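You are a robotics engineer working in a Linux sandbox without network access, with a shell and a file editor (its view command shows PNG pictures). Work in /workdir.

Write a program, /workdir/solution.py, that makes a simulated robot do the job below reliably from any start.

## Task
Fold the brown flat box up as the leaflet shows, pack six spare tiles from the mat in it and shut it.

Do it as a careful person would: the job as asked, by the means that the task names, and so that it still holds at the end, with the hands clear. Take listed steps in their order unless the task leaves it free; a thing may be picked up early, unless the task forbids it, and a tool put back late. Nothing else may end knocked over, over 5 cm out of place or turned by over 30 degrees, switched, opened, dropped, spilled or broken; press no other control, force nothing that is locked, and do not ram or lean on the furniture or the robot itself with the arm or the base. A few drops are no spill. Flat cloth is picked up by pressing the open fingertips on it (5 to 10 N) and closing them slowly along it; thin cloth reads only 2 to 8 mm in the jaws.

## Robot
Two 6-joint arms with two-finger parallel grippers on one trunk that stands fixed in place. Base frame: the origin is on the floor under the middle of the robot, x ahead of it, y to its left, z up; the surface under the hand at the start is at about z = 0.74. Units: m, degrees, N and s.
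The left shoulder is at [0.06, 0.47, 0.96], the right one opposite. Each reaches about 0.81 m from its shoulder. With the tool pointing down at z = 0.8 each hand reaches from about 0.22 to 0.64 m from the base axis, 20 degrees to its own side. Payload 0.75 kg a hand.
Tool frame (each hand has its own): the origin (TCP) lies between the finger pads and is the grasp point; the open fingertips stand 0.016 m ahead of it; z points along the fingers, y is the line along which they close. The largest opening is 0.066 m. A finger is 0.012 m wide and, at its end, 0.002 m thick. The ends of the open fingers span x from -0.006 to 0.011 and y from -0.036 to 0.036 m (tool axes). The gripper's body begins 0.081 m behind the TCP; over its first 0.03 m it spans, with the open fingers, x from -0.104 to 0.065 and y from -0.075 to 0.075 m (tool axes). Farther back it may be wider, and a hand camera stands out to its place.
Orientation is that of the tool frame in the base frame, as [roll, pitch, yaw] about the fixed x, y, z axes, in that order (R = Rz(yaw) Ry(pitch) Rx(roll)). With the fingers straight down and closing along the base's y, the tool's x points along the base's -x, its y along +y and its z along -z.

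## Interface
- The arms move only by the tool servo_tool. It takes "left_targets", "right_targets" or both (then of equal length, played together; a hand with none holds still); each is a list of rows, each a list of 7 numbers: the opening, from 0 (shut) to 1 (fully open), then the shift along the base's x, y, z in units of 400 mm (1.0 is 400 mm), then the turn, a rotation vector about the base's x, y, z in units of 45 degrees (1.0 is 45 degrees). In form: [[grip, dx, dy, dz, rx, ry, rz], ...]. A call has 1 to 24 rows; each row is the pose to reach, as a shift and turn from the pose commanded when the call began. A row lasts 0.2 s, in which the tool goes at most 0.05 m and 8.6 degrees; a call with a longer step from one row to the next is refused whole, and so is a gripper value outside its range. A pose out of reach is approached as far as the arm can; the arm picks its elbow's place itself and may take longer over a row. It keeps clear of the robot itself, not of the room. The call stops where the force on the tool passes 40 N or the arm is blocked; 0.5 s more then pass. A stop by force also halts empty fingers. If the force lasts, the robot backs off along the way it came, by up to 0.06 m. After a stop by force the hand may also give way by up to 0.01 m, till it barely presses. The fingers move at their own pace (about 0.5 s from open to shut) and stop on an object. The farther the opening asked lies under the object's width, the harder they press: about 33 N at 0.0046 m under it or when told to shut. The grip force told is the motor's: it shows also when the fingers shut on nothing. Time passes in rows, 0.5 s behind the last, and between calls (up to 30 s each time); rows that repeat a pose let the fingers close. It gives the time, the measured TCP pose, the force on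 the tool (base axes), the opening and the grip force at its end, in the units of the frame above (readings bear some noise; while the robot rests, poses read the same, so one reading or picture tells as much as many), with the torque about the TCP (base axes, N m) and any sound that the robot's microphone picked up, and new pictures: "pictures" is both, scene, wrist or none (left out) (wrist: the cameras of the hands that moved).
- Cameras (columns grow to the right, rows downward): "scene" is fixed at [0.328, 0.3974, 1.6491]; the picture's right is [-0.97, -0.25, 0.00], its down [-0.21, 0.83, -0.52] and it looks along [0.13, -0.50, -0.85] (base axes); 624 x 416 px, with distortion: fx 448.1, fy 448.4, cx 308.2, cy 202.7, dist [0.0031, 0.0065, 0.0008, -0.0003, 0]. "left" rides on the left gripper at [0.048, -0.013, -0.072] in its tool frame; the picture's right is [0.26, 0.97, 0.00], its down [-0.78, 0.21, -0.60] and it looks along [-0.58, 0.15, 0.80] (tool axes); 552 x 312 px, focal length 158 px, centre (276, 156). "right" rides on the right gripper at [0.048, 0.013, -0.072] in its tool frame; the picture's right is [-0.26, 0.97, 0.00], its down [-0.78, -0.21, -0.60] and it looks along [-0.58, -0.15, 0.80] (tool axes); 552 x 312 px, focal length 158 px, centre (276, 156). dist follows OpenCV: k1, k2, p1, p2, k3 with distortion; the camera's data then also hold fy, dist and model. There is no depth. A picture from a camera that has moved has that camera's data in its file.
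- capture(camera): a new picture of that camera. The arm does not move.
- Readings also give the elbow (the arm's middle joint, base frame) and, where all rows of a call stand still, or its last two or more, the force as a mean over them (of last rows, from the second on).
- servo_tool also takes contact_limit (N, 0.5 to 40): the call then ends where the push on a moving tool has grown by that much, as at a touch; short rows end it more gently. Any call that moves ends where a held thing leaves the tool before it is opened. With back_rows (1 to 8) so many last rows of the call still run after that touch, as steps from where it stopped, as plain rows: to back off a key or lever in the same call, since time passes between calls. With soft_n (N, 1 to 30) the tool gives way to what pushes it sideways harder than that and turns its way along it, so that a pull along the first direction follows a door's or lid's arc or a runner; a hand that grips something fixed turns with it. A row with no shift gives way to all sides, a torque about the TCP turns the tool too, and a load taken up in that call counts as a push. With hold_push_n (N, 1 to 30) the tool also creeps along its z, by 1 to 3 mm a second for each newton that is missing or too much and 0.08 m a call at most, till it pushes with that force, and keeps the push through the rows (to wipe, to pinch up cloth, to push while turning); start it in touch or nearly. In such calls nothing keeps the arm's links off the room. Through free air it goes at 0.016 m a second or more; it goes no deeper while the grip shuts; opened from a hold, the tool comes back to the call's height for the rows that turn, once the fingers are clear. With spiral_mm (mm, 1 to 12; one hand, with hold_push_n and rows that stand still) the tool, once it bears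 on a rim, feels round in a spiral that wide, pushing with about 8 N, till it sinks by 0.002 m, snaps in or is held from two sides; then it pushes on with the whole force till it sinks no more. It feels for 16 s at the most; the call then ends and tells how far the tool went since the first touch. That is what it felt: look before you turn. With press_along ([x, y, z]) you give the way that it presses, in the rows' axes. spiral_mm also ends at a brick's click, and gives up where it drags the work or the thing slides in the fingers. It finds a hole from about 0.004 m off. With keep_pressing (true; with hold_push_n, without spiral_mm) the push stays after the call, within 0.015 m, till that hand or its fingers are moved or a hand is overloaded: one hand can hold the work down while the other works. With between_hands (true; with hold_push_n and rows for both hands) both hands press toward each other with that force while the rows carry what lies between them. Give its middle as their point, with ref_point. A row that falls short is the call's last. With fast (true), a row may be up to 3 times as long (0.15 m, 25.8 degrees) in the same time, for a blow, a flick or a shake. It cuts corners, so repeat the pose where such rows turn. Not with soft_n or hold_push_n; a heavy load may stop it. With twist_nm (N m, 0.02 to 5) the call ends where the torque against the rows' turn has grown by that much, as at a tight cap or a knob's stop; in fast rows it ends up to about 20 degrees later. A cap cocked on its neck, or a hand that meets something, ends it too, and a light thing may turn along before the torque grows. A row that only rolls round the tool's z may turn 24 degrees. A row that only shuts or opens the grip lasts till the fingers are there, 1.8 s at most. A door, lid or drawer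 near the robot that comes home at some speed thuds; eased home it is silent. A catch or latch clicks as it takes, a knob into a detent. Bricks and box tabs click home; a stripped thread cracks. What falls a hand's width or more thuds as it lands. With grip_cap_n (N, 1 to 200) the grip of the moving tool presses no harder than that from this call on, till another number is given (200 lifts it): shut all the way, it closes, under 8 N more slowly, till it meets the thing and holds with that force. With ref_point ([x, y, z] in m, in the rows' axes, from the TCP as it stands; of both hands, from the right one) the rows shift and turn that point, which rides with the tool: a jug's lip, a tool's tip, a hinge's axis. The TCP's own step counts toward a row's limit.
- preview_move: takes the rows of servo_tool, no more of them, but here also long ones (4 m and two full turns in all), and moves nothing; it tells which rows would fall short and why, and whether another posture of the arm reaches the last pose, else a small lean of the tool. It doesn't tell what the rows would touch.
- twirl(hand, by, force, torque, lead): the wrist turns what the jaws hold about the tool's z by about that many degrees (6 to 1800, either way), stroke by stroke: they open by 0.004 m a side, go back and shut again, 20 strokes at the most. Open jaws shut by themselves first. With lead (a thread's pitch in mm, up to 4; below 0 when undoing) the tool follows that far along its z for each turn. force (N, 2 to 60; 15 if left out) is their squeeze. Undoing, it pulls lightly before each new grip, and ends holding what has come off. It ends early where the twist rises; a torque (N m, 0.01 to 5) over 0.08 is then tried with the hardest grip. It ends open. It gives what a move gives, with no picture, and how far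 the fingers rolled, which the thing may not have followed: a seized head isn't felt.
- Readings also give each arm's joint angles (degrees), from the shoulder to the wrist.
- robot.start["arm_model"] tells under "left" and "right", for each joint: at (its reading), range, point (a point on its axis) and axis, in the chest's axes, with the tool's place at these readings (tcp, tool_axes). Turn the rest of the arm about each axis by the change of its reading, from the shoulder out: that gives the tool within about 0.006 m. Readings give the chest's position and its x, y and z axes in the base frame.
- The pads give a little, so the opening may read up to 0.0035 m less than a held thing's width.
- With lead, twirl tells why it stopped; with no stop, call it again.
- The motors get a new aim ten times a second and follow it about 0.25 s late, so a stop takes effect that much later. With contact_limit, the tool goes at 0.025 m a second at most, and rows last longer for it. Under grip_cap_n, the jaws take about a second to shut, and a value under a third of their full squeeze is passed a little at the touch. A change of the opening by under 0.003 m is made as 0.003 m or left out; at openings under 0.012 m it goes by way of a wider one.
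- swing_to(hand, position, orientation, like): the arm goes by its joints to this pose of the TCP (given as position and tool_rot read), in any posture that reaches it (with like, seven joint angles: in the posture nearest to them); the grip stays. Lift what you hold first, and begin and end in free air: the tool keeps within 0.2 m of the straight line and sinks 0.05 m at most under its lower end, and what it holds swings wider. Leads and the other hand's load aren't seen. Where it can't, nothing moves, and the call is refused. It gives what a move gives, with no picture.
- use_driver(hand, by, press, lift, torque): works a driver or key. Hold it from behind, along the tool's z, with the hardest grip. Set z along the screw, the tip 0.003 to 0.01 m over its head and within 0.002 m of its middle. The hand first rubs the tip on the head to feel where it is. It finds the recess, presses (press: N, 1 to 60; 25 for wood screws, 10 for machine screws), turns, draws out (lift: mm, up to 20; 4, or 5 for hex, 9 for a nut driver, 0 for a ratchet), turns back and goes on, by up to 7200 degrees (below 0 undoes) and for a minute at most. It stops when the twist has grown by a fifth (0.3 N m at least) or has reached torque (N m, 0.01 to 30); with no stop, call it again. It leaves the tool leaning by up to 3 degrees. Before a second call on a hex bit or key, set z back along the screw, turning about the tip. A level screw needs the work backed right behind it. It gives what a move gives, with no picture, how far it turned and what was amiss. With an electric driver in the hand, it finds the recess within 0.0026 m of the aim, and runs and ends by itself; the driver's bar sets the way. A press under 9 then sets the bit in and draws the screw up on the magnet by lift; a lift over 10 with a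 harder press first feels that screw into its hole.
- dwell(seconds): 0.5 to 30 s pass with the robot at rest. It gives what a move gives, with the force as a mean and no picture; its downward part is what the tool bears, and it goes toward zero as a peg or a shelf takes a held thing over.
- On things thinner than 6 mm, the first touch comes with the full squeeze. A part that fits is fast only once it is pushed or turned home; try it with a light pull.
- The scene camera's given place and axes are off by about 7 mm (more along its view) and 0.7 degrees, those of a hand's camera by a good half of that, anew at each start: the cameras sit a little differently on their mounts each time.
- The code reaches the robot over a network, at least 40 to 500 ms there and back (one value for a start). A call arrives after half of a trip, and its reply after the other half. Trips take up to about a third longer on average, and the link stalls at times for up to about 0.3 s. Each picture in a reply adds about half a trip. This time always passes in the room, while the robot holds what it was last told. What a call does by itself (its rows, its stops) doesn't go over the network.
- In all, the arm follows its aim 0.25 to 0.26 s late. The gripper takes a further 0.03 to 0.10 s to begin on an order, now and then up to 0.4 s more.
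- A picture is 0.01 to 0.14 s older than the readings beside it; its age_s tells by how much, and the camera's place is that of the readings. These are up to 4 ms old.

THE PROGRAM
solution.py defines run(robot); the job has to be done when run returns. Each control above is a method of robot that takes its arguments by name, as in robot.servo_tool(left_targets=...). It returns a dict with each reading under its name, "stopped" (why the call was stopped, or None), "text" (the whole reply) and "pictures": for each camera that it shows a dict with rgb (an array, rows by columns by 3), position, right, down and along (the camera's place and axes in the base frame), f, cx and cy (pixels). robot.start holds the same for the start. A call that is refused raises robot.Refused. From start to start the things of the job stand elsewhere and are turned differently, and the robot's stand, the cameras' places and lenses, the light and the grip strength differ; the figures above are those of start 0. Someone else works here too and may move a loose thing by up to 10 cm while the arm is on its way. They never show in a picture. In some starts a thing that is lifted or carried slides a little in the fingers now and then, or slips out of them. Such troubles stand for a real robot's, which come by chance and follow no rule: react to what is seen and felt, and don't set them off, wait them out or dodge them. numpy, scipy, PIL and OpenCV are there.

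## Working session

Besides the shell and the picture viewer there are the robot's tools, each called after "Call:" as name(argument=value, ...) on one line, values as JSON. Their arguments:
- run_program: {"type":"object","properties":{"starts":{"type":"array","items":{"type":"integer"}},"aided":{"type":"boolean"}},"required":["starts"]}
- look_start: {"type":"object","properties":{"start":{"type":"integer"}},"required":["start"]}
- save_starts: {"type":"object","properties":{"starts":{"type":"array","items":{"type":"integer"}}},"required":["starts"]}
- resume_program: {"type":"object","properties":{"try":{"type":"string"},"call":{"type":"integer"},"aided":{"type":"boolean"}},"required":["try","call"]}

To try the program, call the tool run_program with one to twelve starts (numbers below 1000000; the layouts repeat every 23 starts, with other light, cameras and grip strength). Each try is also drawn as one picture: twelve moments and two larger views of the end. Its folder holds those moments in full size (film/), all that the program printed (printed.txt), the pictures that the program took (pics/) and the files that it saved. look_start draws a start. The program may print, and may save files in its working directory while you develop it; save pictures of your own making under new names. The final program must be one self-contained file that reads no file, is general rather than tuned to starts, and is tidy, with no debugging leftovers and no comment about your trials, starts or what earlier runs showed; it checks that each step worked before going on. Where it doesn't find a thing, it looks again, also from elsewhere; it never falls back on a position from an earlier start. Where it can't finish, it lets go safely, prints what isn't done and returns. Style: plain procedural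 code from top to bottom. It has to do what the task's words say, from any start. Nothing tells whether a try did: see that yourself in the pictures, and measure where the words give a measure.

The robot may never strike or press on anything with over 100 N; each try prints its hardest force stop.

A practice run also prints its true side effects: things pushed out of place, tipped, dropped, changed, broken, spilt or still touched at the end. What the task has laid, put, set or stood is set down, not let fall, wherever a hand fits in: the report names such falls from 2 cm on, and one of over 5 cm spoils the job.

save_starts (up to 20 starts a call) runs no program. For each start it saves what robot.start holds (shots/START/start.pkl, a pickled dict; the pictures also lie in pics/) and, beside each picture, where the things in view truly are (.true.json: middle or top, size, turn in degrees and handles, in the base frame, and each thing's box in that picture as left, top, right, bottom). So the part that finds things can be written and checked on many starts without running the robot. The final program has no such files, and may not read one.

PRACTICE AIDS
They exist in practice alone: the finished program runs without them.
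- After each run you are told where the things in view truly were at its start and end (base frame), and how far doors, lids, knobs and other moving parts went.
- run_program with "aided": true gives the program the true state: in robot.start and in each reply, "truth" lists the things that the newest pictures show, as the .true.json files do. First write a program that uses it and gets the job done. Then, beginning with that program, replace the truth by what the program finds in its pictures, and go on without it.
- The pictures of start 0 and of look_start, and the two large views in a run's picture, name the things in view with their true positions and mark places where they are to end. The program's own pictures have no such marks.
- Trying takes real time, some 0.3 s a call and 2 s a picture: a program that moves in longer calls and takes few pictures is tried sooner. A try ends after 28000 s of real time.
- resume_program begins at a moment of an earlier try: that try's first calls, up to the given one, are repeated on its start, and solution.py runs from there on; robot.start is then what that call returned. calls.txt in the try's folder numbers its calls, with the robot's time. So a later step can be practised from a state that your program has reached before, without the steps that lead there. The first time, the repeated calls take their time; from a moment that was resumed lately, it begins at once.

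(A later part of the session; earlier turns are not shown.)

```bash
cd /workdir && cat src/a_vis.py src/dev.py exp.py
```

```text
import cv2
import numpy as np
from scipy.ndimage import gaussian_filter1d
from scipy.spatial.transform import Rotation

MM = 0.001
THICK = 3.0


def turn(vector):
    return Rotation.from_rotvec(np.radians(vector)).as_matrix()


def frame(place=(0, 0, 0), axes=None):
    T = np.eye(4)
    T[:3, 3] = place
    if axes is not None:
        T[:3, :3] = axes
    return T


def apply(T, points):
    return np.asarray(points) @ T[:3, :3].T + T[:3, 3]


def mirrored(half):
    return half + [(-x, y) for x, y in half[::-1]]


# name: parent, hinge point, hinge axis, outline (mm, on the flat blank)
PANELS = {
    'base': (None, None, None, mirrored([(101.5, -74), (101.5, 74)])),
    'front': ('base', (0, -74), (-1, 0), mirrored([(101.5, -117.2), (101.5, -74)])),
    'rim': ('front', (0, -117.2), (-1, 0), mirrored([(97.5, -124), (97.5, -117.2)])),
    'inner': ('rim', (0, -124), (-1, 0), mirrored([(95.5, -165), (97.5, -124)])),
    'back': ('base', (0, 74), (1, 0), mirrored([(101.5, 74), (101.5, 117.3)])),
    'lid': ('back', (0, 117.3), (1, 0), mirrored([(96.9, 117.3), (96.9, 255.3)])),
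    'tuck': ('lid', (0, 255.3), (1, 0), mirrored([(93, 255.3), (81, 289.5)])),
}
for _s, _n in ((1, 'R'), (-1, 'L')):
    for _k, _p, _at, _ax, _o in (
            ('side', 'base', (101.5, 0), (0, -_s), [(101.5, -70.7), (145, -70.7), (145, 70.7), (101.5, 70.7)]),
            ('fear', 'side' + _n, (124, -70.7), (-1, 0), [(104.7, -125), (133, -125), (142, -107), (142, -70.7), (104.7, -70.7)]),
            ('bear', 'side' + _n, (124, 70.7), (1, 0), [(105, 70.7), (143.5, 70.7), (143.5, 101), (133, 120.5), (105, 120.5)]),
            ('wing', 'lid', (96.9, 186), (0, -_s), [(96.9, 123), (105, 126.5), (115, 137), (124.5, 152), (130, 163), (130, 235), (96.9, 249)])):
        PANELS[_k + _n] = (_p, (_s * _at[0], _at[1]), _ax, [(_s * x, y) for x, y in _o][::_s])
NAMES = list(PANELS)


def panel_frames(angles):
    """Each panel's frame in the box frame (mm; origin on the table under the middle of the base)."""
    out = {}
    for name, (parent, at, axis, _) in PANELS.items():
        if parent is None:
            out[name] = frame((0, 0, THICK / 2))
        else:
            R = turn(np.array([*axis, 0.0]) * angles.get(name, 0.0))
            out[name] = out[parent] @ frame(np.array([*at, 0]) - R @ [*at, 0], R)
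    return out


def on_hinge(name, point):
    parent, at, axis, outline = PANELS[name]
    if parent is None:
        return False
    along = np.array(outline) @ axis
    off = (np.array(outline) - at) @ (axis[1], -axis[0])
    span = along[np.abs(off) < 0.1]
    return abs((point - at) @ (axis[1], -axis[0])) < 0.1 and span.min() <= point @ axis <= span.max()


def build_pieces(length=14.0):
    rows = []
    for index, (name, (parent, at, axis, outline)) in enumerate(PANELS.items()):
        corners = np.array(outline, float)
        for a, b in zip(corners, np.roll(corners, -1, 0)):
            size = np.linalg.norm(b - a)
            count = int(round(size / length))
            for k in range(count):
                middle = a + (b - a) * (k + 0.5) / count
                if any(on_hinge(c, middle) for c in PANELS if PANELS[c][0] == name):
                    continue
                way = (b - a) / size
                rows.append([index, on_hinge(name, middle), *middle, *way, 0.4 * size / count])
    return np.array(rows)


PIECES = build_pieces()


def project(picture, local):
    """Pixels of points given in the camera's frame."""
    depth = np.maximum(local[..., 2], 1e-3)
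    x, y = local[..., 0] / depth, local[..., 1] / depth
    if picture.get('dist') is not None:
        k1, k2, p1, p2, k3 = picture['dist']
        r = np.minimum(x * x + y * y, 2.0)
        s = 1 + k1 * r + k2 * r * r + k3 * r ** 3
        x, y = x * s + 2 * p1 * x * y + p2 * (r + 2 * x * x), y * s + p1 * (r + 2 * y * y) + 2 * p2 * x * y
    return np.stack([picture['cx'] + picture['f'] * x, picture['cy'] + picture.get('fy', picture['f']) * y], -1) - 0.5


def camera_frame(picture):
    axes = Rotation.from_matrix(np.c_[picture['right'], picture['down'], picture['along']]).as_matrix()
    return frame(np.array(picture['position']) / MM, axes)


def prepare(picture):
    """Log colours, and where the picture shows something other than the black robot."""
    rgb = picture['rgb'].astype(np.float32)
    soft = cv2.GaussianBlur(rgb, (0, 0), 1.2) + 3
    grey, warmth = soft.mean(2), np.log(soft[..., 0] / soft[..., 2])
    bright = np.percentile(grey, 85)
    dark = (grey < 0.45 * bright) & (warmth < min(np.median(warmth[grey < np.percentile(grey, 12)]), 0.45) + 0.2)
    dark = cv2.dilate(cv2.morphologyEx(dark.astype(np.uint8), cv2.MORPH_OPEN, np.ones((7, 7), np.uint8)), np.ones((7, 7), np.uint8))
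    return np.dstack([np.log(rgb + 10), 1.0 - dark]).astype(np.float32)


def hidden(points, eye, frames):
    """Which points (box frame) lie behind a panel as seen from the eye."""
    out = np.zeros(len(points), bool)
    for name, T in frames.items():
        back = np.linalg.inv(T)
        p, e = apply(back, points), apply(back, eye)
        crossing = (p[:, 2] * e[2] < 0) & (np.abs(p[:, 2]) > 2.2)
        hit = p[:, :2] + (e[:2] - p[:, :2]) * (p[:, 2] / np.where(crossing, p[:, 2] - e[2], 1))[:, None]
        corners = np.array(PANELS[name][3], float)
        ways = np.roll(corners, -1, 0) - corners
        ways /= np.linalg.norm(ways, axis=1)[:, None]
        inside = ways[:, 0] * (hit[:, None, 1] - corners[:, 1]) - ways[:, 1] * (hit[:, None, 0] - corners[:, 0])
        out |= crossing & (inside > -2).all(1)
    return out


def line_evidence(picture, image, view, angles, reach):
    """For each visible piece of a crease or edge: how much the picture looks like it, at offsets across it."""
    frames = panel_frames(angles)
    eye = np.linalg.inv(view)[:3, 3]
    index = PIECES[:, 0].astype(int)
    T = np.array([frames[n] for n in NAMES])[index]
    crease = PIECES[:, 1] > 0
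    zeros = np.zeros(len(PIECES))
    flat = np.c_[PIECES[:, 2:4], zeros]
    middle = np.einsum('nij,nj->ni', T[:, :3, :3], flat) + T[:, :3, 3]
    way = np.einsum('nij,nj->ni', T[:, :3, :2], PIECES[:, 4:6])
    up = T[:, :3, 2]
    outward = np.cross(way, up)
    sight = eye - middle
    distance = np.linalg.norm(sight, axis=1)
    sight /= distance[:, None]
    facing = np.sign((sight * up).sum(1))
    pixels = lambda p: project(picture, apply(view, p))
    centre = pixels(middle)
    along = pixels(middle + way) - centre
    across = along[:, ::-1] * (1, -1) / np.maximum(np.linalg.norm(along, axis=1), 1e-9)[:, None]
    spread = ((pixels(middle + outward) - centre) * across).sum(1)
    across *= np.where(spread < 0, -1, 1)[:, None]
    spread = np.abs(spread)
    rim = np.abs(((pixels(middle + up) - centre) * across).sum(1)) * THICK * ((sight * outward).sum(1) > 0)
    band = ~crease & (rim > 0.8)
    flat[:, 2] = np.where(band, 0, facing * THICK / 2)
    middle = middle + up * flat[:, 2:]
    centre = pixels(middle)
    depth = apply(view, middle)[:, 2]
    height, width = image.shape[:2]
    keep = ((depth > 15) & (centre[:, 0] > 3) & (centre[:, 0] < width - 4) & (centre[:, 1] > 3) & (centre[:, 1] < height - 4)
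            & ~hidden(middle, eye, frames) & (band | (spread > 0.25)))
    step = np.maximum(0.5, 0.5 * picture['f'] / np.maximum(depth, 15))
    half = int(reach / 0.5) + 12
    offsets = np.arange(-half, half + 1)
    grid = (centre[keep, None, None] + along[keep, None, None] * (PIECES[keep, 6, None] * np.linspace(-1, 1, 9))[:, None, :, None]
            + across[keep, None, None] * (step[keep, None] * offsets)[:, :, None, None]).astype(np.float32)
    if not keep.any():
        return None
    strips = cv2.remap(image, grid.reshape(len(grid), -1, 2), None, cv2.INTER_LINEAR).reshape(len(grid), -1, 9, 4).mean(2)
    scores = []
    for strip, is_crease, is_band, px, wide, thick in zip(strips, crease[keep], band[keep], step[keep], spread[keep], rim[keep]):
        grey = strip[:, :3].mean(1)
        if is_crease:
            sigma = max(1.9 * wide, 1.0) / px
            score = gaussian_filter1d(grey, sigma, order=2, truncate=6) * sigma ** 2 / 0.02
        elif is_band:
            sigma = max(0.5 * thick, 0.8) / px
            score = gaussian_filter1d(grey, sigma, order=2, truncate=6) * sigma ** 2 / 0.08
        else:
            sigma = max(0.9 / px, 1.0)
            score = np.linalg.norm(gaussian_filter1d(strip[:, :3], sigma, axis=0, order=1), axis=1) * sigma / 0.08
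        seen = cv2.erode(strip[:, 3:], np.ones((2 * int(2 * sigma) + 1, 1), np.uint8))[:, 0] > 0.99
        score = np.maximum(score, 0)
        scores.append(np.where(seen, score / np.sqrt(1 + score ** 2), np.nan))
    return dict(index=index[keep], flat=flat[keep], centre=centre[keep], across=across[keep], step=step[keep],
                score=np.array(scores), offsets=offsets, crease=crease[keep], band=band[keep])


def piece_offsets(picture, view, angles, found):
    frames = panel_frames(angles)
    T = np.array([view @ frames[n] for n in NAMES])[found['index']]
    local = np.einsum('nij,nj->ni', T[:, :3, :3], found['flat']) + T[:, :3, 3]
    return ((project(picture, local) - found['centre']) * found['across']).sum(1) / found['step']


def fit_lines(picture, image, model, covariance, reach=24.0):
    """The parameters (prior: zero mean, this covariance) at which model(parameters) = (view, angles) suits the picture best."""
    count = len(covariance)
    prior = np.linalg.inv(covariance)
    x = np.zeros(count)
    rng = np.random.default_rng(0)
    for stage, span in enumerate((reach, min(reach, 10.0), 4.0)):
        found = line_evidence(picture, image, *model(x), span)
        if found is None:
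            return None
        steps = 0.02 * np.sqrt(np.diag(covariance))
        J = np.array([piece_offsets(picture, *model(x + e), found) / e.sum() for e in np.diag(steps)]).T
        offsets, seen = found['offsets'], ~np.isnan(found['score'])
        score = np.where(seen, found['score'], 0.15)
        rows = np.arange(len(J))
        tries = np.zeros((1, count))
        for blur in ((7, 5, 3, 2), (4, 2.5, 1.5), (1.5, 1))[stage]:
            smooth = gaussian_filter1d(score, blur, axis=1, mode='constant', cval=0.15)
            smooth = smooth - gaussian_filter1d(score, 3 * blur + 4, axis=1, mode='constant', cval=0.15) * 0.7
            local = np.linalg.inv(prior + J.T @ J / len(J) * count / (2.0 * blur) ** 2)
            if stage == 0 and len(tries) == 1:
                tries = rng.multivariate_normal(-x, 1.5 * covariance, 4000)
            for _ in range(3):
                tries = np.vstack([tries, tries[rng.integers(len(tries), size=1200)]
                                   + rng.multivariate_normal(np.zeros(count), local, 1200) * rng.uniform(0.2, 1, (1200, 1))])
                at = np.clip(np.rint(tries @ J.T).astype(int) - offsets[0], 0, len(offsets) - 1)
                value = smooth[rows, at].sum(1) - 0.12 * np.einsum('ni,ij,nj->n', tries + x, prior, tries + x)
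                tries = tries[np.argsort(-value)[:40 if stage == 0 else 12]]
        dx = tries[0]
        if stage == 2:
            for width in (3, 2.5, 2, 2):
                belief = np.where(seen, score, 0) ** 4 * np.exp(-0.5 * ((offsets - (J @ dx)[:, None]) / width) ** 2)
                mass = belief.sum(1)
                peak = (belief * offsets).sum(1) / (mass + 1e-9)
                weight = mass / (mass + 0.15) / 1.5 ** 2
                information = (J.T * weight) @ J
                dx = np.linalg.solve(prior + information, (J.T * weight) @ peak - prior @ x)
        x = x + dx
    at = np.clip(np.rint(J @ dx).astype(int) - offsets[0], 0, len(offsets) - 1)
    usable = seen[rows, at]
    return dict(x=x, information=information, spread=np.linalg.inv(prior + information), used=int(usable.sum()),
                quality=float(score[rows, at][usable].mean()) if usable.any() else 0.0, found=found, hit=np.where(usable, score[rows, at], np.nan),
                residual=(peak - J @ dx), weight=weight)


# ---- dev
import pickle
np.set_printoptions(precision=1,suppress=True,linewidth=170)
LOG=[]; RESUME=None
SHORT={'right side':'sideR','left side':'sideL','right front ear':'fearR','left front ear':'fearL','right back ear':'bearR','left back ear':'bearL','front wall':'front','wall top':'rim','inner wall':'inner','back wall':'back','lid':'lid','lid flap':'tuck','right lid wing':'wingR','left lid wing':'wingL'}
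def truth(rig):
    T={t['name'].replace('brown flat box','').strip():t for t in rig.reply.get('truth',[])}
    return T.get(''),{SHORT.get(k,k):t['now'] for k,t in T.items() if 'now' in t}
def cheat(rig,s=2):
    b,a=truth(rig)
    believe(rig,'box',[b['centre'][0]*1000,b['centre'][1]*1000,740,0,0,b['yaw']],[s,s,.2,.03,.03,s/3])
def tipof(rig,h,s=0):
    return apply(np.linalg.inv(box_pose(rig))@true_pose(rig,h),TIP+[0,s*rig.arms[h].gap/2,0])
def show(rig,h,tag=''):
    b,a=truth(rig); r=rig.reply
    print(rig.robot.n,tag,'F',rig.arms[h].force@box_pose(rig)[:3,:3],'gap %.1f/%.0f'%(rig.arms[h].gap,r[h+'_grasp_force']),'tips',tipof(rig,h,1),tipof(rig,h,-1),
          ' '.join('%s=%.0f'%(k,v) for k,v in a.items() if abs(v)>.6),
          ('box',(np.array(b['centre'])*1000-rig.state[:3]).round().tolist(),round((b['yaw']-rig.state[5]+180)%360-180),b['tilt']) if b else '')
class Spy:
    def __init__(s,robot): s.r=robot; s.start=robot.start; s.n=0; s.Refused=robot.Refused; s.rig=None
    def __getattr__(s,name):
        def f(**k):
            r=getattr(s.r,name)(**k); s.n+=1
            ex=[l for l in r['text'].split('\n') if not l.startswith(('left_','right_','chest','t:','left joints','right joints','stops so'))]
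            if ex and name!='capture': print('  call',s.n,' | '.join(ex)[:260])
            g=s.rig
            LOG.append(dict(n=s.n,name=name,k=k,r=r,state=g.state.copy(),cov=g.cov.astype(np.float32) if r.get('pictures') else None,arms={h:dict(command=a.command,aim=a.aim,lag=a.lag,trail=a.trail.copy(),grip=a.grip) for h,a in g.arms.items()}))
            return r
        return f
def observe(rig,cam,least=.35):
    p=look(rig,cam); rig.reply={**rig.reply,'truth':LOG[-1]['r'].get('truth',[])}; f=see_box(rig,cam,p,least); LOG[-1]['after']=rig.state.copy(); LOG[-1]['fit']=f and (f['used'],f['quality'])
    LOG[-1]['truth']=truth(rig)
    if FIX:
        b,a=truth(rig)
        for k,v in a.items():
            if k in SLOT and abs(v-rig.state[SLOT[k]])>7 and rig.cov[SLOT[k],SLOT[k]]>.05: print('   FIX',rig.robot.n,k,round(v),round(rig.state[SLOT[k]])); believe(rig,k,v,3)
        if b and (np.linalg.norm(np.array(b['centre'][:2])*1000-rig.state[:2])>12 or abs((b['yaw']-rig.state[5]+180)%360-180)>5): print('   FIX box',rig.robot.n); cheat(rig); return True
    return f
FIX=True
def run(robot):
    spy=Spy(robot)
    if RESUME:
        import glob
        rig=pickle.load(open(glob.glob('/workdir/runs/%s*/mark%d.pkl'%RESUME)[0],'rb')); rig.robot=spy; spy.n=RESUME[1]
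    else: rig=set_up(spy)
    spy.rig=rig
    try: experiment(rig)
    except Unfinished as e: print('UNFINISHED',e)
    finally: mark(rig,'end'); pickle.dump((robot.start,LOG,rig.state,rig.cov),open('log.pkl','wb'))
def lean(azim,tilt,roll=0): return turn([0,0,azim])@turn([0,-tilt,0])@DOWN@turn([0,0,roll])
def pose(point,z,y,at=TIP):
    z=unit(z); y=unit(np.asarray(y,float)-z*(z@y)); R=np.c_[np.cross(y,z),y,z]
    return frame(np.asarray(point,float)-R@at,R)
def hinge(rig,name):
    """frame: origin on the hinge's middle, x out along the flap when flat, z up, in the world"""
    parent,at,axis,_=PANELS[name]; out=np.array([-axis[1],axis[0],0.])
    return box_pose(rig)@panel_frames(fold_angles(rig))[parent]@frame([*at,0],np.c_[out,np.cross([0,0,1],out),[0,0,1]])
def hp(x,z,axis,flip,gap=0,y=0):
    """hand in hinge frame; axis = angle of the hand's back from the flat flap's direction; tip at gap/2 toward the inside"""
    a=np.radians(axis); return pose([x,y,z],[-np.cos(a),0,-np.sin(a)],flip*np.array([-np.sin(a),0,np.cos(a)]),TIP+[0,flip*gap/2,0])
def mark(rig,tag=''):
    r=rig.robot; rig.robot=None; pickle.dump(rig,open('mark%d.pkl'%r.n,'wb')); rig.robot=r; tag is None or print('MARK',r.n,tag)
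def note(rig,h,tag=''):
    b,a=truth(rig); r=rig.reply; e=fold_angles(rig)
    print(rig.robot.n,'t%.0f'%r['t'],tag,'F',(rig.arms[h].force@box_pose(rig)[:3,:3]).round().astype(int),'gap %.1f/%.0f'%(rig.arms[h].gap,r[h+'_grasp_force']),'tip',tipof(rig,h).round().astype(int),
          ' '.join('%s=%.0f(%.0f)'%(k,v,e[k]) for k,v in a.items() if k in e and (abs(v)>1.5 or abs(e[k])>3) and (abs(v-SEEN.get(k,(0,0))[0])>2 or abs(e[k]-SEEN.get(k,(0,0))[1])>2)),
          'box%s%+d t%s'%((np.array(b['centre'][:2])*1000-rig.state[:2]).round().astype(int),round((b['yaw']-rig.state[5]+180)%360-180),b['tilt']) if b else '')
    mark(rig,None); SEEN.update({k:(v,e[k]) for k,v in a.items() if k in e})
SEEN={}
def begin(rig):
    cheat(rig)
    for k in HANDS: see_fingers(rig,k,rig.robot.start['pictures'][k])
    swing(rig,'left',frame([300,300,1000],DOWN))
def tilenote(rig,laid,slot):
    B=np.linalg.inv(box_pose(rig)); T=[apply(B,np.array(t['centre'])*1000).round().astype(int).tolist() for t in LOG[-1]['r'].get('truth',[]) if 'tile' in t['name']]
    print(rig.robot.n,'slot',slot,'seen',None if laid is None else apply(B,[*laid[:2],0])[:2].round(),'true',[t for t in T if abs(t[0])<110 and abs(t[1])<80]); mark(rig,None)
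def look2(rig,cams=('scene',)):
    T={}
    for cam in cams:
        look(rig,cam); T.update({t['name']:t for t in LOG[-1]['r'].get('truth',[])})
    rig.reply={**rig.reply,'truth':list(T.values())}
def experiment(rig):
    begin(rig)
    crease_flap(rig,'sideR',43.5,82,5)
    move_box(rig,(412,-210,207))
    crease_flap(rig,'sideL',43.5,82,5); mark(rig,'sides')
    move_box(rig,(412,-210,207))
    crease_ears(rig); mark(rig,'ears')
    crease_flap(rig,'rim',47.8,46,10); mark(rig,'rim')
    move_box(rig,(388,-205,210))
    hold_down(rig,'right',(0,30),31)
    crease_front(rig); mark(rig,'front')
    lock_front(rig)
```

```bash
cd /workdir && cat src/d_tiles.py && cat runs/054_start12/printed.txt | cut -c1-220
```

```text
# ---------------------------------------------------------------- tiles
TILE = (45.0, 18.0)
MAT_TOP = 8.0
SLOTS = [(x, y) for y in (-17, 41) for x in (53, 0, -53)]


def redness(picture):
    """About 0.45 on tiles, -0.3 on the mat and 0 elsewhere; then where the picture is not hidden by the robot."""
    L = np.log(cv2.GaussianBlur(picture['rgb'].astype(np.float32), (0, 0), 0.8) + 12)
    red, clear = L[..., 0] - 1.5 * L[..., 1] + 0.5 * L[..., 2], prepare(picture)[..., 3]
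    return np.dstack([red - np.median(red[clear > 0]), clear])


def from_above(rig, camera, picture, image, xs, ys, height):
    """The image laid on a level grid: rows go along x, columns along y."""
    X, Y = np.meshgrid(xs, ys, indexing='ij')
    local = apply(np.linalg.inv(camera_pose(rig, camera)), np.dstack([X, Y, np.full(X.shape, TABLE + height)]))
    pixels = np.where(local[..., 2:] > 20, np.clip(project(picture, local), -9, 9999), -9)
    return cv2.remap(image, pixels.astype(np.float32), None, cv2.INTER_LINEAR)


def square_kernel(yaw, step):
    axis = np.arange(-int(40 / step), int(40 / step) + 1) * step
    X, Y = np.meshgrid(axis, axis, indexing='ij')
    c, s = np.cos(np.radians(yaw)), np.sin(np.radians(yaw))
    out = np.maximum(np.abs(c * X + s * Y), np.abs(c * Y - s * X)) - TILE[0] / 2
    inside, ring = np.clip(-out / 2, 0, 1) * (0.3 + np.exp(out / 5)), np.clip(out / 2, 0, 1) * np.clip((6 - out) / 2, 0, 1)
    return (inside / inside.sum() - 0.6 * ring / ring.sum()).astype(np.float32)


def find_tiles(rig, camera, picture, middle, reach, step=1.5):
    """The tiles in a square of the table, as (x, y, yaw, height of what they lie on)."""
    image, found = redness(picture), []
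    xs, ys = (c + np.arange(-reach - 40, reach + 40, step) for c in middle[:2])
    yaws = np.arange(0, 90, 5.0)
    for level in (MAT_TOP, THICK / 2):
        top, foot = (from_above(rig, camera, picture, image, xs, ys, level + z) for z in (TILE[1], 0))
        red = [np.where(v[..., 1] > 0.5, np.clip((v[..., 0] - 0.08) / 0.2, 0, 1), 0.4) for v in (top, foot)]
        solid = np.minimum(*red).astype(np.float32)
        green = cv2.blur((foot[..., 0] * foot[..., 1] < -0.13).astype(np.float32), (int(80 / step),) * 2)
        scores = np.array([cv2.filter2D(solid, -1, square_kernel(yaw, step)) for yaw in yaws])
        best = cv2.GaussianBlur(scores.max(0), (0, 0), 0.7)
        while best.max() > 0.5:
            i, j = np.unravel_index(best.argmax(), best.shape)
            best[np.hypot(*np.meshgrid(xs - xs[i], ys - ys[j], indexing='ij')) < 41] = 0
            yaw = np.degrees(np.angle(np.exp(20 * scores[:, i, j] + 4j * np.radians(yaws)).sum())) / 4
            if (green[i, j] > 0.12) == (level == MAT_TOP) and all(np.hypot(xs[i] - t[0], ys[j] - t[1]) > 30 for t in found):
                found.append(np.array([xs[i], ys[j], yaw, level]))
    return found


def tile_frame(tile, quarter=0):
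    return frame([tile[0], tile[1], TABLE + tile[3]], turn([0, 0, tile[2] + 90 * quarter]))


def nearest_tile(rig, hand, spot, reach, packed=()):
    """Looks with the hand's camera for the loose tile nearest to a spot."""
    tiles = find_tiles(rig, hand, look(rig, hand), spot, reach, 1 if reach < 150 else 2)
    tiles = [t for t in tiles if all(np.hypot(*(t - slot_place(rig, slot))[:2]) > 22 for slot in packed)]
    return min(tiles, key=lambda t: np.hypot(*(t[:2] - spot[:2])), default=None)


def slot_place(rig, slot):
    return np.array([*apply(box_pose(rig), [*slot, 0])[:2], rig.state[SLOT['box'][5]], THICK])


def park(rig, hand):
    travel(rig, hand, frame([300, 290, 950] if hand == 'left' else [300, -400, 930], DOWN), FULL_GAP)


def carry_tile(rig, hand, tile, goal, quarters, packed):
    """Takes a tile and sets it down at goal(), turned by one of these quarter turns. False if the tile was not found or was lost."""
    arm, up = rig.arms[hand], [0, 0, 60]
    grip = lambda pitch: tool_pose([0, 0, 6], turn([0, pitch, 0]) @ [0, 0, -1], [0, 1, 0])
    path = lambda a, b, pitch: [moved(tile_frame(spot, quarter) @ grip(pitch), up) for spot, quarter in ((tile, a), (goal(), b))]
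    for _ in range(3):
        for pitch in (0, 14, 28):
            a, b = easiest(rig, hand, [(a, b) for a in range(4) for b in quarters], lambda ab: path(*ab, pitch))
            if strain(arm, path(a, b, pitch)) < 0.6:
                break
        travel(rig, hand, path(a, b, pitch)[0], FULL_GAP, clear=60)
        seen = nearest_tile(rig, hand, tile, 130, packed)
        if seen is None:
            return False
        seen[2] = tile[2] + (seen[2] - tile[2] + 45) % 90 - 45
        tile, off = seen, np.hypot(*(seen - tile)[:2])
        if off < 25:
            break
    above, over = path(a, b, pitch)
    place(rig, hand, moved(above, [0, 0, -35]))
    go(rig, hand, moved(above, -np.array(up)), pace=(8, 4))
    go(rig, hand, aimed_pose(rig, hand), 0, rest=4, grip_cap_n=25)
    note(rig, hand, 'gripped')
    if abs(arm.gap - TILE[0]) > 5 or not glide(rig, {hand: [(above, 0), (over, 0)]}, pace=(15, 6)) or abs(arm.gap - TILE[0]) > 5:
        let_go(rig, hand, FULL_GAP, 60 if true_pose(rig, hand)[2, 3] < TABLE + 60 else 0)
        return False
    place(rig, hand, moved(path(a, b, pitch)[1], [0, 0, -12]))
    go(rig, hand, moved(path(a, b, pitch)[1], [0, 0, -62]), pace=(7, 4), rest=1)
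    note(rig, hand, 'lowered')
    go(rig, hand, aimed_pose(rig, hand), TILE[0] + 7, rest=3)
    go(rig, hand, moved(aimed_pose(rig, hand), [0, 0, 70]), pace=(10, 4))
    return True


def pack_tiles(rig):
    """The left hand brings each tile from the mat to where the right hand reaches it; the right hand lays it in the box."""
    packed, ferry = [], np.array([350, -55, 25, 0.0])
    for _ in range(14):
        if len(packed) == len(SLOTS):
            return
        slot = SLOTS[len(packed)]
        tile = nearest_tile(rig, 'left', ferry, 380, packed)
        if tile is None:
            break
        if np.hypot(*(tile[:2] - rig.arms['right'].points[1][:2])) > 570:
            park(rig, 'right')
            carried = carry_tile(rig, 'left', tile, lambda: ferry, range(4), packed)
            park(rig, 'left')
            if not carried:
                continue
            tile = ferry
        if carry_tile(rig, 'right', tile, lambda: slot_place(rig, slot), (0, 2), packed):
            inspect(rig, 'right')
            laid = nearest_tile(rig, 'right', slot_place(rig, slot), 40, packed)
            tilenote(rig, laid, slot)
            if laid is not None and np.hypot(*(laid - slot_place(rig, slot))[:2]) < 10:
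                packed.append(slot)
    raise Unfinished('only %d tiles are in the box' % len(packed))
12 t24 shut F [ 7 -2 25] gap 54.0/9 tip [117  -1   2]  box[-3 -1]+0 t0
13 t26 clamped F [11 -2 25] gap 54.0/23 tip [117  -1   2]  box[-3 -1]+0 t0
14 t29 tipped F [ 8 -1 23] gap 48.3/9 tip [116  -1  12] sideR=28(0) box[-3 -1]+0 t0
18 t36 shut F [ 4  0 17] gap 48.0/4 tip [116  -1   3] sideR=8(0) box[0 1]+0 t0
19 t38 lean F [13 -4 23] gap 46.8/7 tip [114  -1   8] sideR=22(0) box[1 2]+0 t0
20 t40 lean F [ 7 -2 21] gap 45.3/7 tip [112  -1  13] sideR=34(0) box[1 2]+0 t0
21 t43 lean F [ 9 -2 23] gap 43.5/6 tip [110  -1  17] sideR=46(0) box[1 2]+0 t0
22 t46 lean F [ 8 -2 23] gap 40.8/8 tip [107  -1  19] sideR=53(0) box[2 3]+0 t0
23 t47 lean F [10 -1 26] gap 40.8/8 tip [107  -1  19]  box[3 4]+0 t0
27 t53 rest F [-3  0 -2] gap 65.4/0 tip [135  -1  55] sideR=26(28) box[-1  0]+0 t0
  call 32 stopped in row 2 (right hand): the force on the tool passed its limit at 40 N (the readings are from after the stop); the commanded pose is now the measured one
33 t66 shut F [ 5  1 20] gap 51.9/6 tip [113   0   2]  box[-2  0]+0 t0
34 t68 lean F [ 9 -1 21] gap 49.5/9 tip [110   0   8] sideR=43(28) box[-2  0]+0 t0
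35 t70 lean F [ 7  0 21] gap 43.5/6 tip [106   0  12] sideR=64(28) box[-2  0]+0 t0
36 t72 lean F [ 7  2 20] gap 31.5/0 tip [99  0 13] sideR=92(28) box[-2  0]+0 t0
37 t75 lean F [ 9  2 22] gap 18.9/0 tip [92 -1 11] sideR=118(28) box[-2  0]+0 t0
38 t76 lean F [11  1 27] gap 8.4/3 tip [89 -1  7] sideR=136(28) fearR=-2(0) bearR=-2(0) box[-2  0]+0 t0
39 t78 lean F [16  0 31] gap 8.4/6 tip [88 -1  7] sideR=139(28) fearR=-8(0) bearR=-8(0) box[-2  0]+0 t0
   FIX 43 sideR 76 84
43 t85 rest F [-3 -1 -2] gap 66.0/0 tip [109   1  60] sideR=76(76) box[-4 -2]+0 t0
51 t96 shut F [ 0  0 16] gap 24.3/1 tip [95  0  3] sideR=82(80) box[-5 -3]+0 t0
52 t99 lean F [ 8 -1 23] gap 19.8/6 tip [93  0  5] sideR=109(80) box[-5 -3]+0 t0
53 t101 lean F [11 -1 25] gap 15.3/7 tip [90  0  6] sideR=134(80) box[-5 -3]+0 t0
54 t103 lean F [12 -1 27] gap 13.5/7 tip [88  0  7] sideR=137(80) fearR=-4(0) bearR=-4(0) box[-5 -3]+0 t0
55 t105 lean F [ 9  0 26] gap 11.4/7 tip [88  0  8] sideR=139(80) fearR=-10(0) bearR=-10(0) box[-5 -2]+0 t0
56 t106 lean F [10  0 24] gap 11.4/6 tip [87  0  8]  box[-5 -2]+0 t0
60 t113 rest F [-4  1 -2] gap 66.0/0 tip [119   2  56] sideR=81(82) box[-2 -1]+1 t0
71 t135 moved F [ 0 -1 -3] gap 62.1/0 tip [100   0  70]  box[-2  0]+0 t0
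82 t155 shut F [-5  0 20] gap 51.9/9 tip [-118    0    3]  box[-3  0]+0 t0
83 t156 clamped F [-11  -1  17] gap 48.6/14 tip [-118    0    3]  box[-5 -1]+0 t0
84 t159 tipped F [-9 -1 17] gap 41.7/0 tip [-111    0   12]  box[-9 -3]-1 t0
88 t164 rest F [ 1  0 -3] gap 65.7/0 tip [-127    0   52] sideL=2(2) box[-5 -2]+0 t0
93 t172 shut F [-5 -1 21] gap 51.9/9 tip [-118    0    3]  box[-3 -1]+0 t0
94 t173 clamped F [-12  -1  18] gap 47.7/9 tip [-117    0    4]  box[-6 -2]+0 t0
95 t176 tipped F [-10  -1  17] gap 45.0/6 tip [-111    0   13] sideL=27(2) box[-9 -3]-1 t0
99 t184 shut F [ 1  1 23] gap 48.0/3 tip [-109    1    3] sideL=8(2) box[-12  -5]-1 t0
100 t185 lean F [-12  -1  19] gap 46.8/6 tip [-107    1    8] sideL=21(2) box[-13  -5]-1 t0
101 t188 lean F [-8 -1 20] gap 45.6/7 tip [-106    0   13] sideL=33(2) box[-13  -5]-1 t0
102 t190 lean F [-7 -2 21] gap 43.2/5 tip [-104   -1   17] sideL=45(2) box[-14  -5]-1 t0
103 t193 lean F [-7 -1 16] gap 39.3/8 tip [-104   -1   20] sideL=51(2) box[-14  -5]-1 t0
104 t194 lean F [-8  0 19] gap 39.3/8 tip [-103   -1   20]  box[-14  -5]-1 t0
108 t200 rest F [ 1  0 -2] gap 65.7/0 tip [-130   -1   53] sideL=24(31) box[-6  0]+0 t0
117 t216 shut F [ 1 -1 21] gap 58.5/8 tip [-109    1    6]  box[-6  0]+0 t0
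118 t218 lean F [-4  0 22] gap 55.5/5 tip [-106    0   10] sideL=42(30) box[-6  0]+0 t0
119 t220 lean F [-6 -1 16] gap 48.9/5 tip [-102    0   15] sideL=62(30) box[-6  0]+0 t0
120 t222 lean F [ 0 -1 21] gap 38.7/0 tip [-96  -1  17] sideL=87(30) box[-6  0]+0 t0
121 t224 lean F [-1 -2 18] gap 26.7/0 tip [-93  -2  16] sideL=108(30) box[-6  0]+0 t0
122 t226 lean F [-1 -1 17] gap 13.5/0 tip [-89  -2  12] sideL=125(30) box[-6  0]+0 t0
123 t227 lean F [-7  0 16] gap 3.6/8 tip [-86  -2   9] sideL=135(30) box[-11  -2]+0 t0
124 t228 lean F [-10  -1  17] gap 3.6/8 tip [-86  -2   9]  box[-12  -2]+0 t0
   FIX 128 sideL 74 91
   FIX box 128
128 t235 rest F [ 2  1 -2] gap 65.7/0 tip [-125    3   51] sideL=74(74) box[0 0]+0 t0
136 t248 shut F [ 5  1 26] gap 26.4/5 tip [-92   1   4] sideL=81(75) box[-2 -1]+0 t0
137 t251 lean F [-7  0 19] gap 22.2/8 tip [-90   0   7] sideL=106(75) box[-2 -1]+0 t0
138 t253 lean F [-7  0 18] gap 18.0/5 tip [-87   0   9] sideL=128(75) box[-2 -1]+0 t0
139 t255 lean F [-5  0 15] gap 12.0/6 tip [-87  -1  10] sideL=136(75) box[-2 -1]+0 t0
140 t257 lean F [-7  0 17] gap 3.3/7 tip [-85  -2   9]  box[-12  -3]-2 t0
141 t259 lean F [-9  0 18] gap 3.6/8 tip [-84  -2   9]  box[-13  -3]-2 t0
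   FIX 145 sideL 80 90
   FIX box 145
145 t266 rest F [ 1  0 -2] gap 66.0/0 tip [-127   -2   52] sideL=80(80) box[0 0]+0 t0
MARK 145 sides
155 t287 moved F [ 0  0 -3] gap 61.8/0 tip [100   2  69]  box[0 1]+0 t0
169 t310 pinched F [5 0 1] gap 1.8/33 tip [100 111  25] sideR=90(83) box[-1  1]+0 t0
171 t318 rolled F [-5 -1 -3] gap 2.1/34 tip [85 32 26] bearR=159(0) box[0 1]+0 t0
174 t324 rest F [ 1 -1 -3] gap 49.8/0 tip [63 74 73] bearR=84(84) sideR=82(82) box[-1 -2]+0 t0
181 t338 pinched F [-3 -1  0] gap 1.8/33 tip [ 101 -109   24] sideR=89(82) sideL=80(85) box[2 0]+0 t0
183 t346 rolled F [-8 -5 -5] gap 2.1/33 tip [ 86 -34  26] fearR=158(0) box[-1  0]-1 t0
186 t352 rest F [ 0  1 -2] gap 49.8/0 tip [ 64 -72  73] fearR=84(90) sideR=82(82) box[1 1]+0 t0
  call 194 stopped in row 5 (left hand): the force on the tool passed its limit at 45 N (the readings are from after the stop); the commanded pose is now the measured one
204 t387 pinched F [ 1 -1 -1] gap 1.8/33 tip [-99 109  23] sideL=89(84) box[-5 -1]-1 t0
206 t395 rolled F [10  2  3] gap 3.0/33 tip [-86  36  23] bearL=156(0) sideL=85(84) box[-4 -1]+0 t0
209 t401 rest F [-1  0 -2] gap 49.8/0 tip [-63  72  71] bearL=83(83) sideL=80(83) box[-3 -2]+0 t0
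216 t414 pinched F [-2  0  0] gap 1.8/33 tip [-101 -110   21] sideL=90(84) box[-4  0]+0 t0
218 t422 rolled F [ 7 -2  0] gap 3.0/33 tip [-87 -38  24] fearL=154(0) sideL=86(84) front=-2(0) box[-2  2]+1 t1
221 t429 rest F [ 0  1 -2] gap 49.8/0 tip [-61 -71  69] fearL=82(82) sideL=80(84) box[-4  0]-1 t0
MARK 226 ears
237 t456 shut F [-3 -3 21] gap 54.0/9 tip [   2 -138    1]  box[-3 -2]+0 t0
238 t458 clamped F [-5 -6 19] gap 51.0/13 tip [   2 -139    2]  box[-3 -2]+0 t0
239 t460 tipped F [-6 -8 18] gap 48.3/9 tip [   3 -136   12] inner=13(0) rim=14(0) box[-2 -3]+1 t0
243 t468 shut F [ 1  2 22] gap 49.5/8 tip [   2 -131    4]  box[ 1 -7]+1 t0
244 t470 lean F [-1  0 22] gap 42.0/0 tip [   2 -127    7]  box[ 1 -7]+1 t0
245 t472 lean F [-2 -2 21] gap 37.8/0 tip [   3 -124   11]  box[ 1 -7]+1 t0
246 t474 lean F [ 5  2 21] gap 33.9/0 tip [   2 -120   13]  box[ 1 -7]+1 t0
247 t475 lean F [ 5  1 24] gap 39.0/0 tip [   2 -120   17]  box[ 1 -6]+1 t0
   FIX 251 rim 0 67
251 t481 rest F [ 1  0 -2] gap 66.0/0 tip [   5 -144   53]  box[-3 -3]+0 t0
257 t494 shut F [-3 -3 20] gap 54.0/9 tip [   2 -138    2]  box[-3 -1]+0 t0
258 t496 clamped F [-6 -8 18] gap 51.0/14 tip [   2 -139    2]  box[-3 -2]+0 t0
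259 t498 tipped F [-7 -8 17] gap 48.3/9 tip [   2 -136   12] inner=13(1) rim=13(-1) box[-2 -3]+1 t0
263 t506 shut F [-2  1 20] gap 49.8/8 tip [   2 -131    3]  box[ 0 -7]+0 t0
264 t508 lean F [-2 -1 21] gap 42.3/0 tip [   2 -127    7]  box[ 0 -7]+0 t0
265 t510 lean F [-3 -3 20] gap 37.8/0 tip [   2 -124   10]  box[ 0 -7]+0 t0
266 t512 lean F [ 3  2 21] gap 33.6/0 tip [   2 -121   13]  box[ 0 -6]+0 t0
267 t513 lean F [ 5  0 24] gap 38.7/0 tip [   2 -120   17]  box[ 0 -6]+0 t0
   FIX 271 rim 0 64
271 t519 rest F [ 1  0 -1] gap 66.0/0 tip [   2 -145   52] inner=-0(5) box[-3 -3]+0 t0
276 t531 shut F [-6 -2 19] gap 54.9/6 tip [   0 -137    2]  box[-2 -2]+0 t0
277 t533 clamped F [-4 -4 19] gap 52.5/13 tip [   0 -138    3]  box[-2 -3]+0 t0
278 t535 tipped F [-8 -7 17] gap 48.9/9 tip [   1 -135   12] inner=13(2) rim=14(-2) box[-1 -4]+1 t0
282 t546 shut F [ 0  2 20] gap 51.9/5 tip [   1 -132    3]  box[ 1 -8]+0 t0
283 t548 lean F [-2  0 20] gap 42.6/0 tip [   2 -126    7]  box[ 1 -8]+0 t0
284 t550 lean F [-3 -2 21] gap 38.1/0 tip [   2 -124   11]  box[ 1 -8]+0 t0
285 t552 lean F [ 3  2 21] gap 34.2/0 tip [   2 -120   13]  box[ 1 -8]+0 t0
286 t554 lean F [ 5  1 24] gap 39.3/0 tip [   2 -120   17]  box[ 1 -8]+0 t0
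   FIX 290 rim 0 63
290 t560 rest F [-1  0 -2] gap 65.7/0 tip [   2 -145   53] inner=-0(6) box[-2 -3]+0 t0
295 t571 shut F [-2 -3 20] gap 54.0/6 tip [   3 -138    2]  box[-2 -1]+0 t0
296 t573 clamped F [-1 -5 18] gap 50.7/13 tip [   2 -139    2]  box[-2 -2]+0 t0
297 t576 tipped F [-5 -8 17] gap 47.7/9 tip [   3 -137   12] inner=12(3) rim=13(-2) box[-2 -2]+0 t0
301 t582 shut F [ 0  3 22] gap 49.5/7 tip [   1 -132    4]  box[ 1 -6]+0 t0
302 t584 lean F [-3 -1 20] gap 41.4/0 tip [   1 -127    7]  box[ 1 -6]+0 t0
303 t586 lean F [ 0 -3 17] gap 37.2/0 tip [   2 -124   10]  box[ 1 -6]+0 t0
304 t588 lean F [ 2  0 20] gap 32.7/0 tip [   1 -120   13]  box[ 1 -6]+0 t0
305 t590 lean F [ 5  1 24] gap 39.0/0 tip [   2 -121   17]  box[ 1 -6]+0 t0
   FIX 309 rim 0 63
309 t596 rest F [ 1  1 -2] gap 65.7/0 tip [   4 -145   54] inner=-0(6) box[-4 -2]+0 t0
315 t608 shut F [-6 -3 19] gap 53.1/8 tip [   2 -138    2]  box[-3 -1]+0 t0
316 t611 clamped F [-7 -7 19] gap 49.8/12 tip [   2 -139    2]  box[-3 -2]+0 t0
317 t613 tipped F [-7 -8 17] gap 47.1/9 tip [   4 -135   11] inner=12(3) rim=13(-2) box[-2 -4]+1 t0
321 t621 shut F [-1  2 21] gap 49.5/8 tip [   2 -131    3]  box[ 1 -9]+0 t0
322 t623 lean F [-4 -1 21] gap 42.3/0 tip [   2 -127    7]  box[ 1 -9]+0 t0
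323 t624 lean F [-5 -2 20] gap 38.1/0 tip [   2 -124   10]  box[ 1 -9]+0 t0
324 t626 lean F [ 4  3 22] gap 33.9/0 tip [   2 -120   13]  box[ 1 -9]+0 t0
325 t628 lean F [ 5  0 24] gap 39.3/0 tip [   2 -120   17]  box[ 1 -9]+0 t0
   FIX 329 rim 0 62
329 t634 rest F [ 1  1 -2] gap 65.7/0 tip [   0 -147   53] inner=-0(6) box[-2 -3]+0 t0
335 t647 shut F [-8 -2 19] gap 55.5/6 tip [   3 -138    2]  box[-4 -1]+0 t0
336 t649 clamped F [-11  -5  18] gap 51.9/10 tip [   4 -139    2]  box[-4 -2]+0 t0
337 t652 tipped F [-8 -7 17] gap 50.4/10 tip [   4 -136   12] inner=13(3) rim=13(-2) box[-4 -2]+0 t0
341 t659 shut F [ 0  4 17] gap 49.2/6 tip [   1 -131    3]  box[-1 -6]+0 t0
342 t661 lean F [-3 -1 20] gap 42.6/0 tip [   2 -127    7]  box[-1 -6]+0 t0
343 t663 lean F [-4 -1 19] gap 38.4/0 tip [   2 -124   10]  box[-1 -6]+0 t0
344 t665 lean F [ 3  1 20] gap 34.2/0 tip [   2 -121   13]  box[-1 -6]+0 t0
345 t667 lean F [ 7  0 25] gap 39.3/0 tip [   2 -120   17]  box[-1 -6]+0 t0
   FIX 349 rim 0 63
349 t673 rest F [ 1  0 -2] gap 65.7/0 tip [   0 -144   53] inner=-0(7) box[-4 -2]+0 t0
356 t687 shut F [ 0 -2 22] gap 54.6/8 tip [   3 -137    2]  box[-3 -1]+0 t0
357 t688 clamped F [-6 -4 19] gap 51.0/10 tip [   3 -139    2]  box[-3 -2]+0 t0
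358 t691 tipped F [-5 -8 16] gap 48.3/9 tip [   4 -136   12] inner=13(3) rim=14(-2) box[-2 -2]+1 t0
362 t698 shut F [-2  1 21] gap 51.0/6 tip [   1 -132    3]  box[ 2 -7]+0 t0
363 t700 lean F [-3 -1 20] gap 42.6/0 tip [   2 -127    7]  box[ 2 -7]+0 t0
364 t702 lean F [-6 -3 18] gap 38.4/0 tip [   2 -124   10]  box[ 2 -7]+0 t0
365 t704 lean F [ 3  0 20] gap 34.2/0 tip [   2 -121   13]  box[ 2 -7]+0 t0
366 t705 lean F [ 6  0 24] gap 39.3/0 tip [   2 -120   17]  box[ 2 -7]+0 t0
   FIX 370 rim 0 63
370 t711 rest F [ 1  1 -2] gap 65.7/0 tip [   5 -146   53] inner=-0(6) box[-3 -2]+0 t0
UNFINISHED the rim would not take a crease
MARK 370 end
```

```bash
cd /workdir; ls runs | tail -15
```

```text
040_start14
041_start14
042_start14
043_start14
044_start14
045_start14
046_start14
047_start14
048_start14
049_start14
050_start14
051_start14
052_start14
053_start12
054_start12
```

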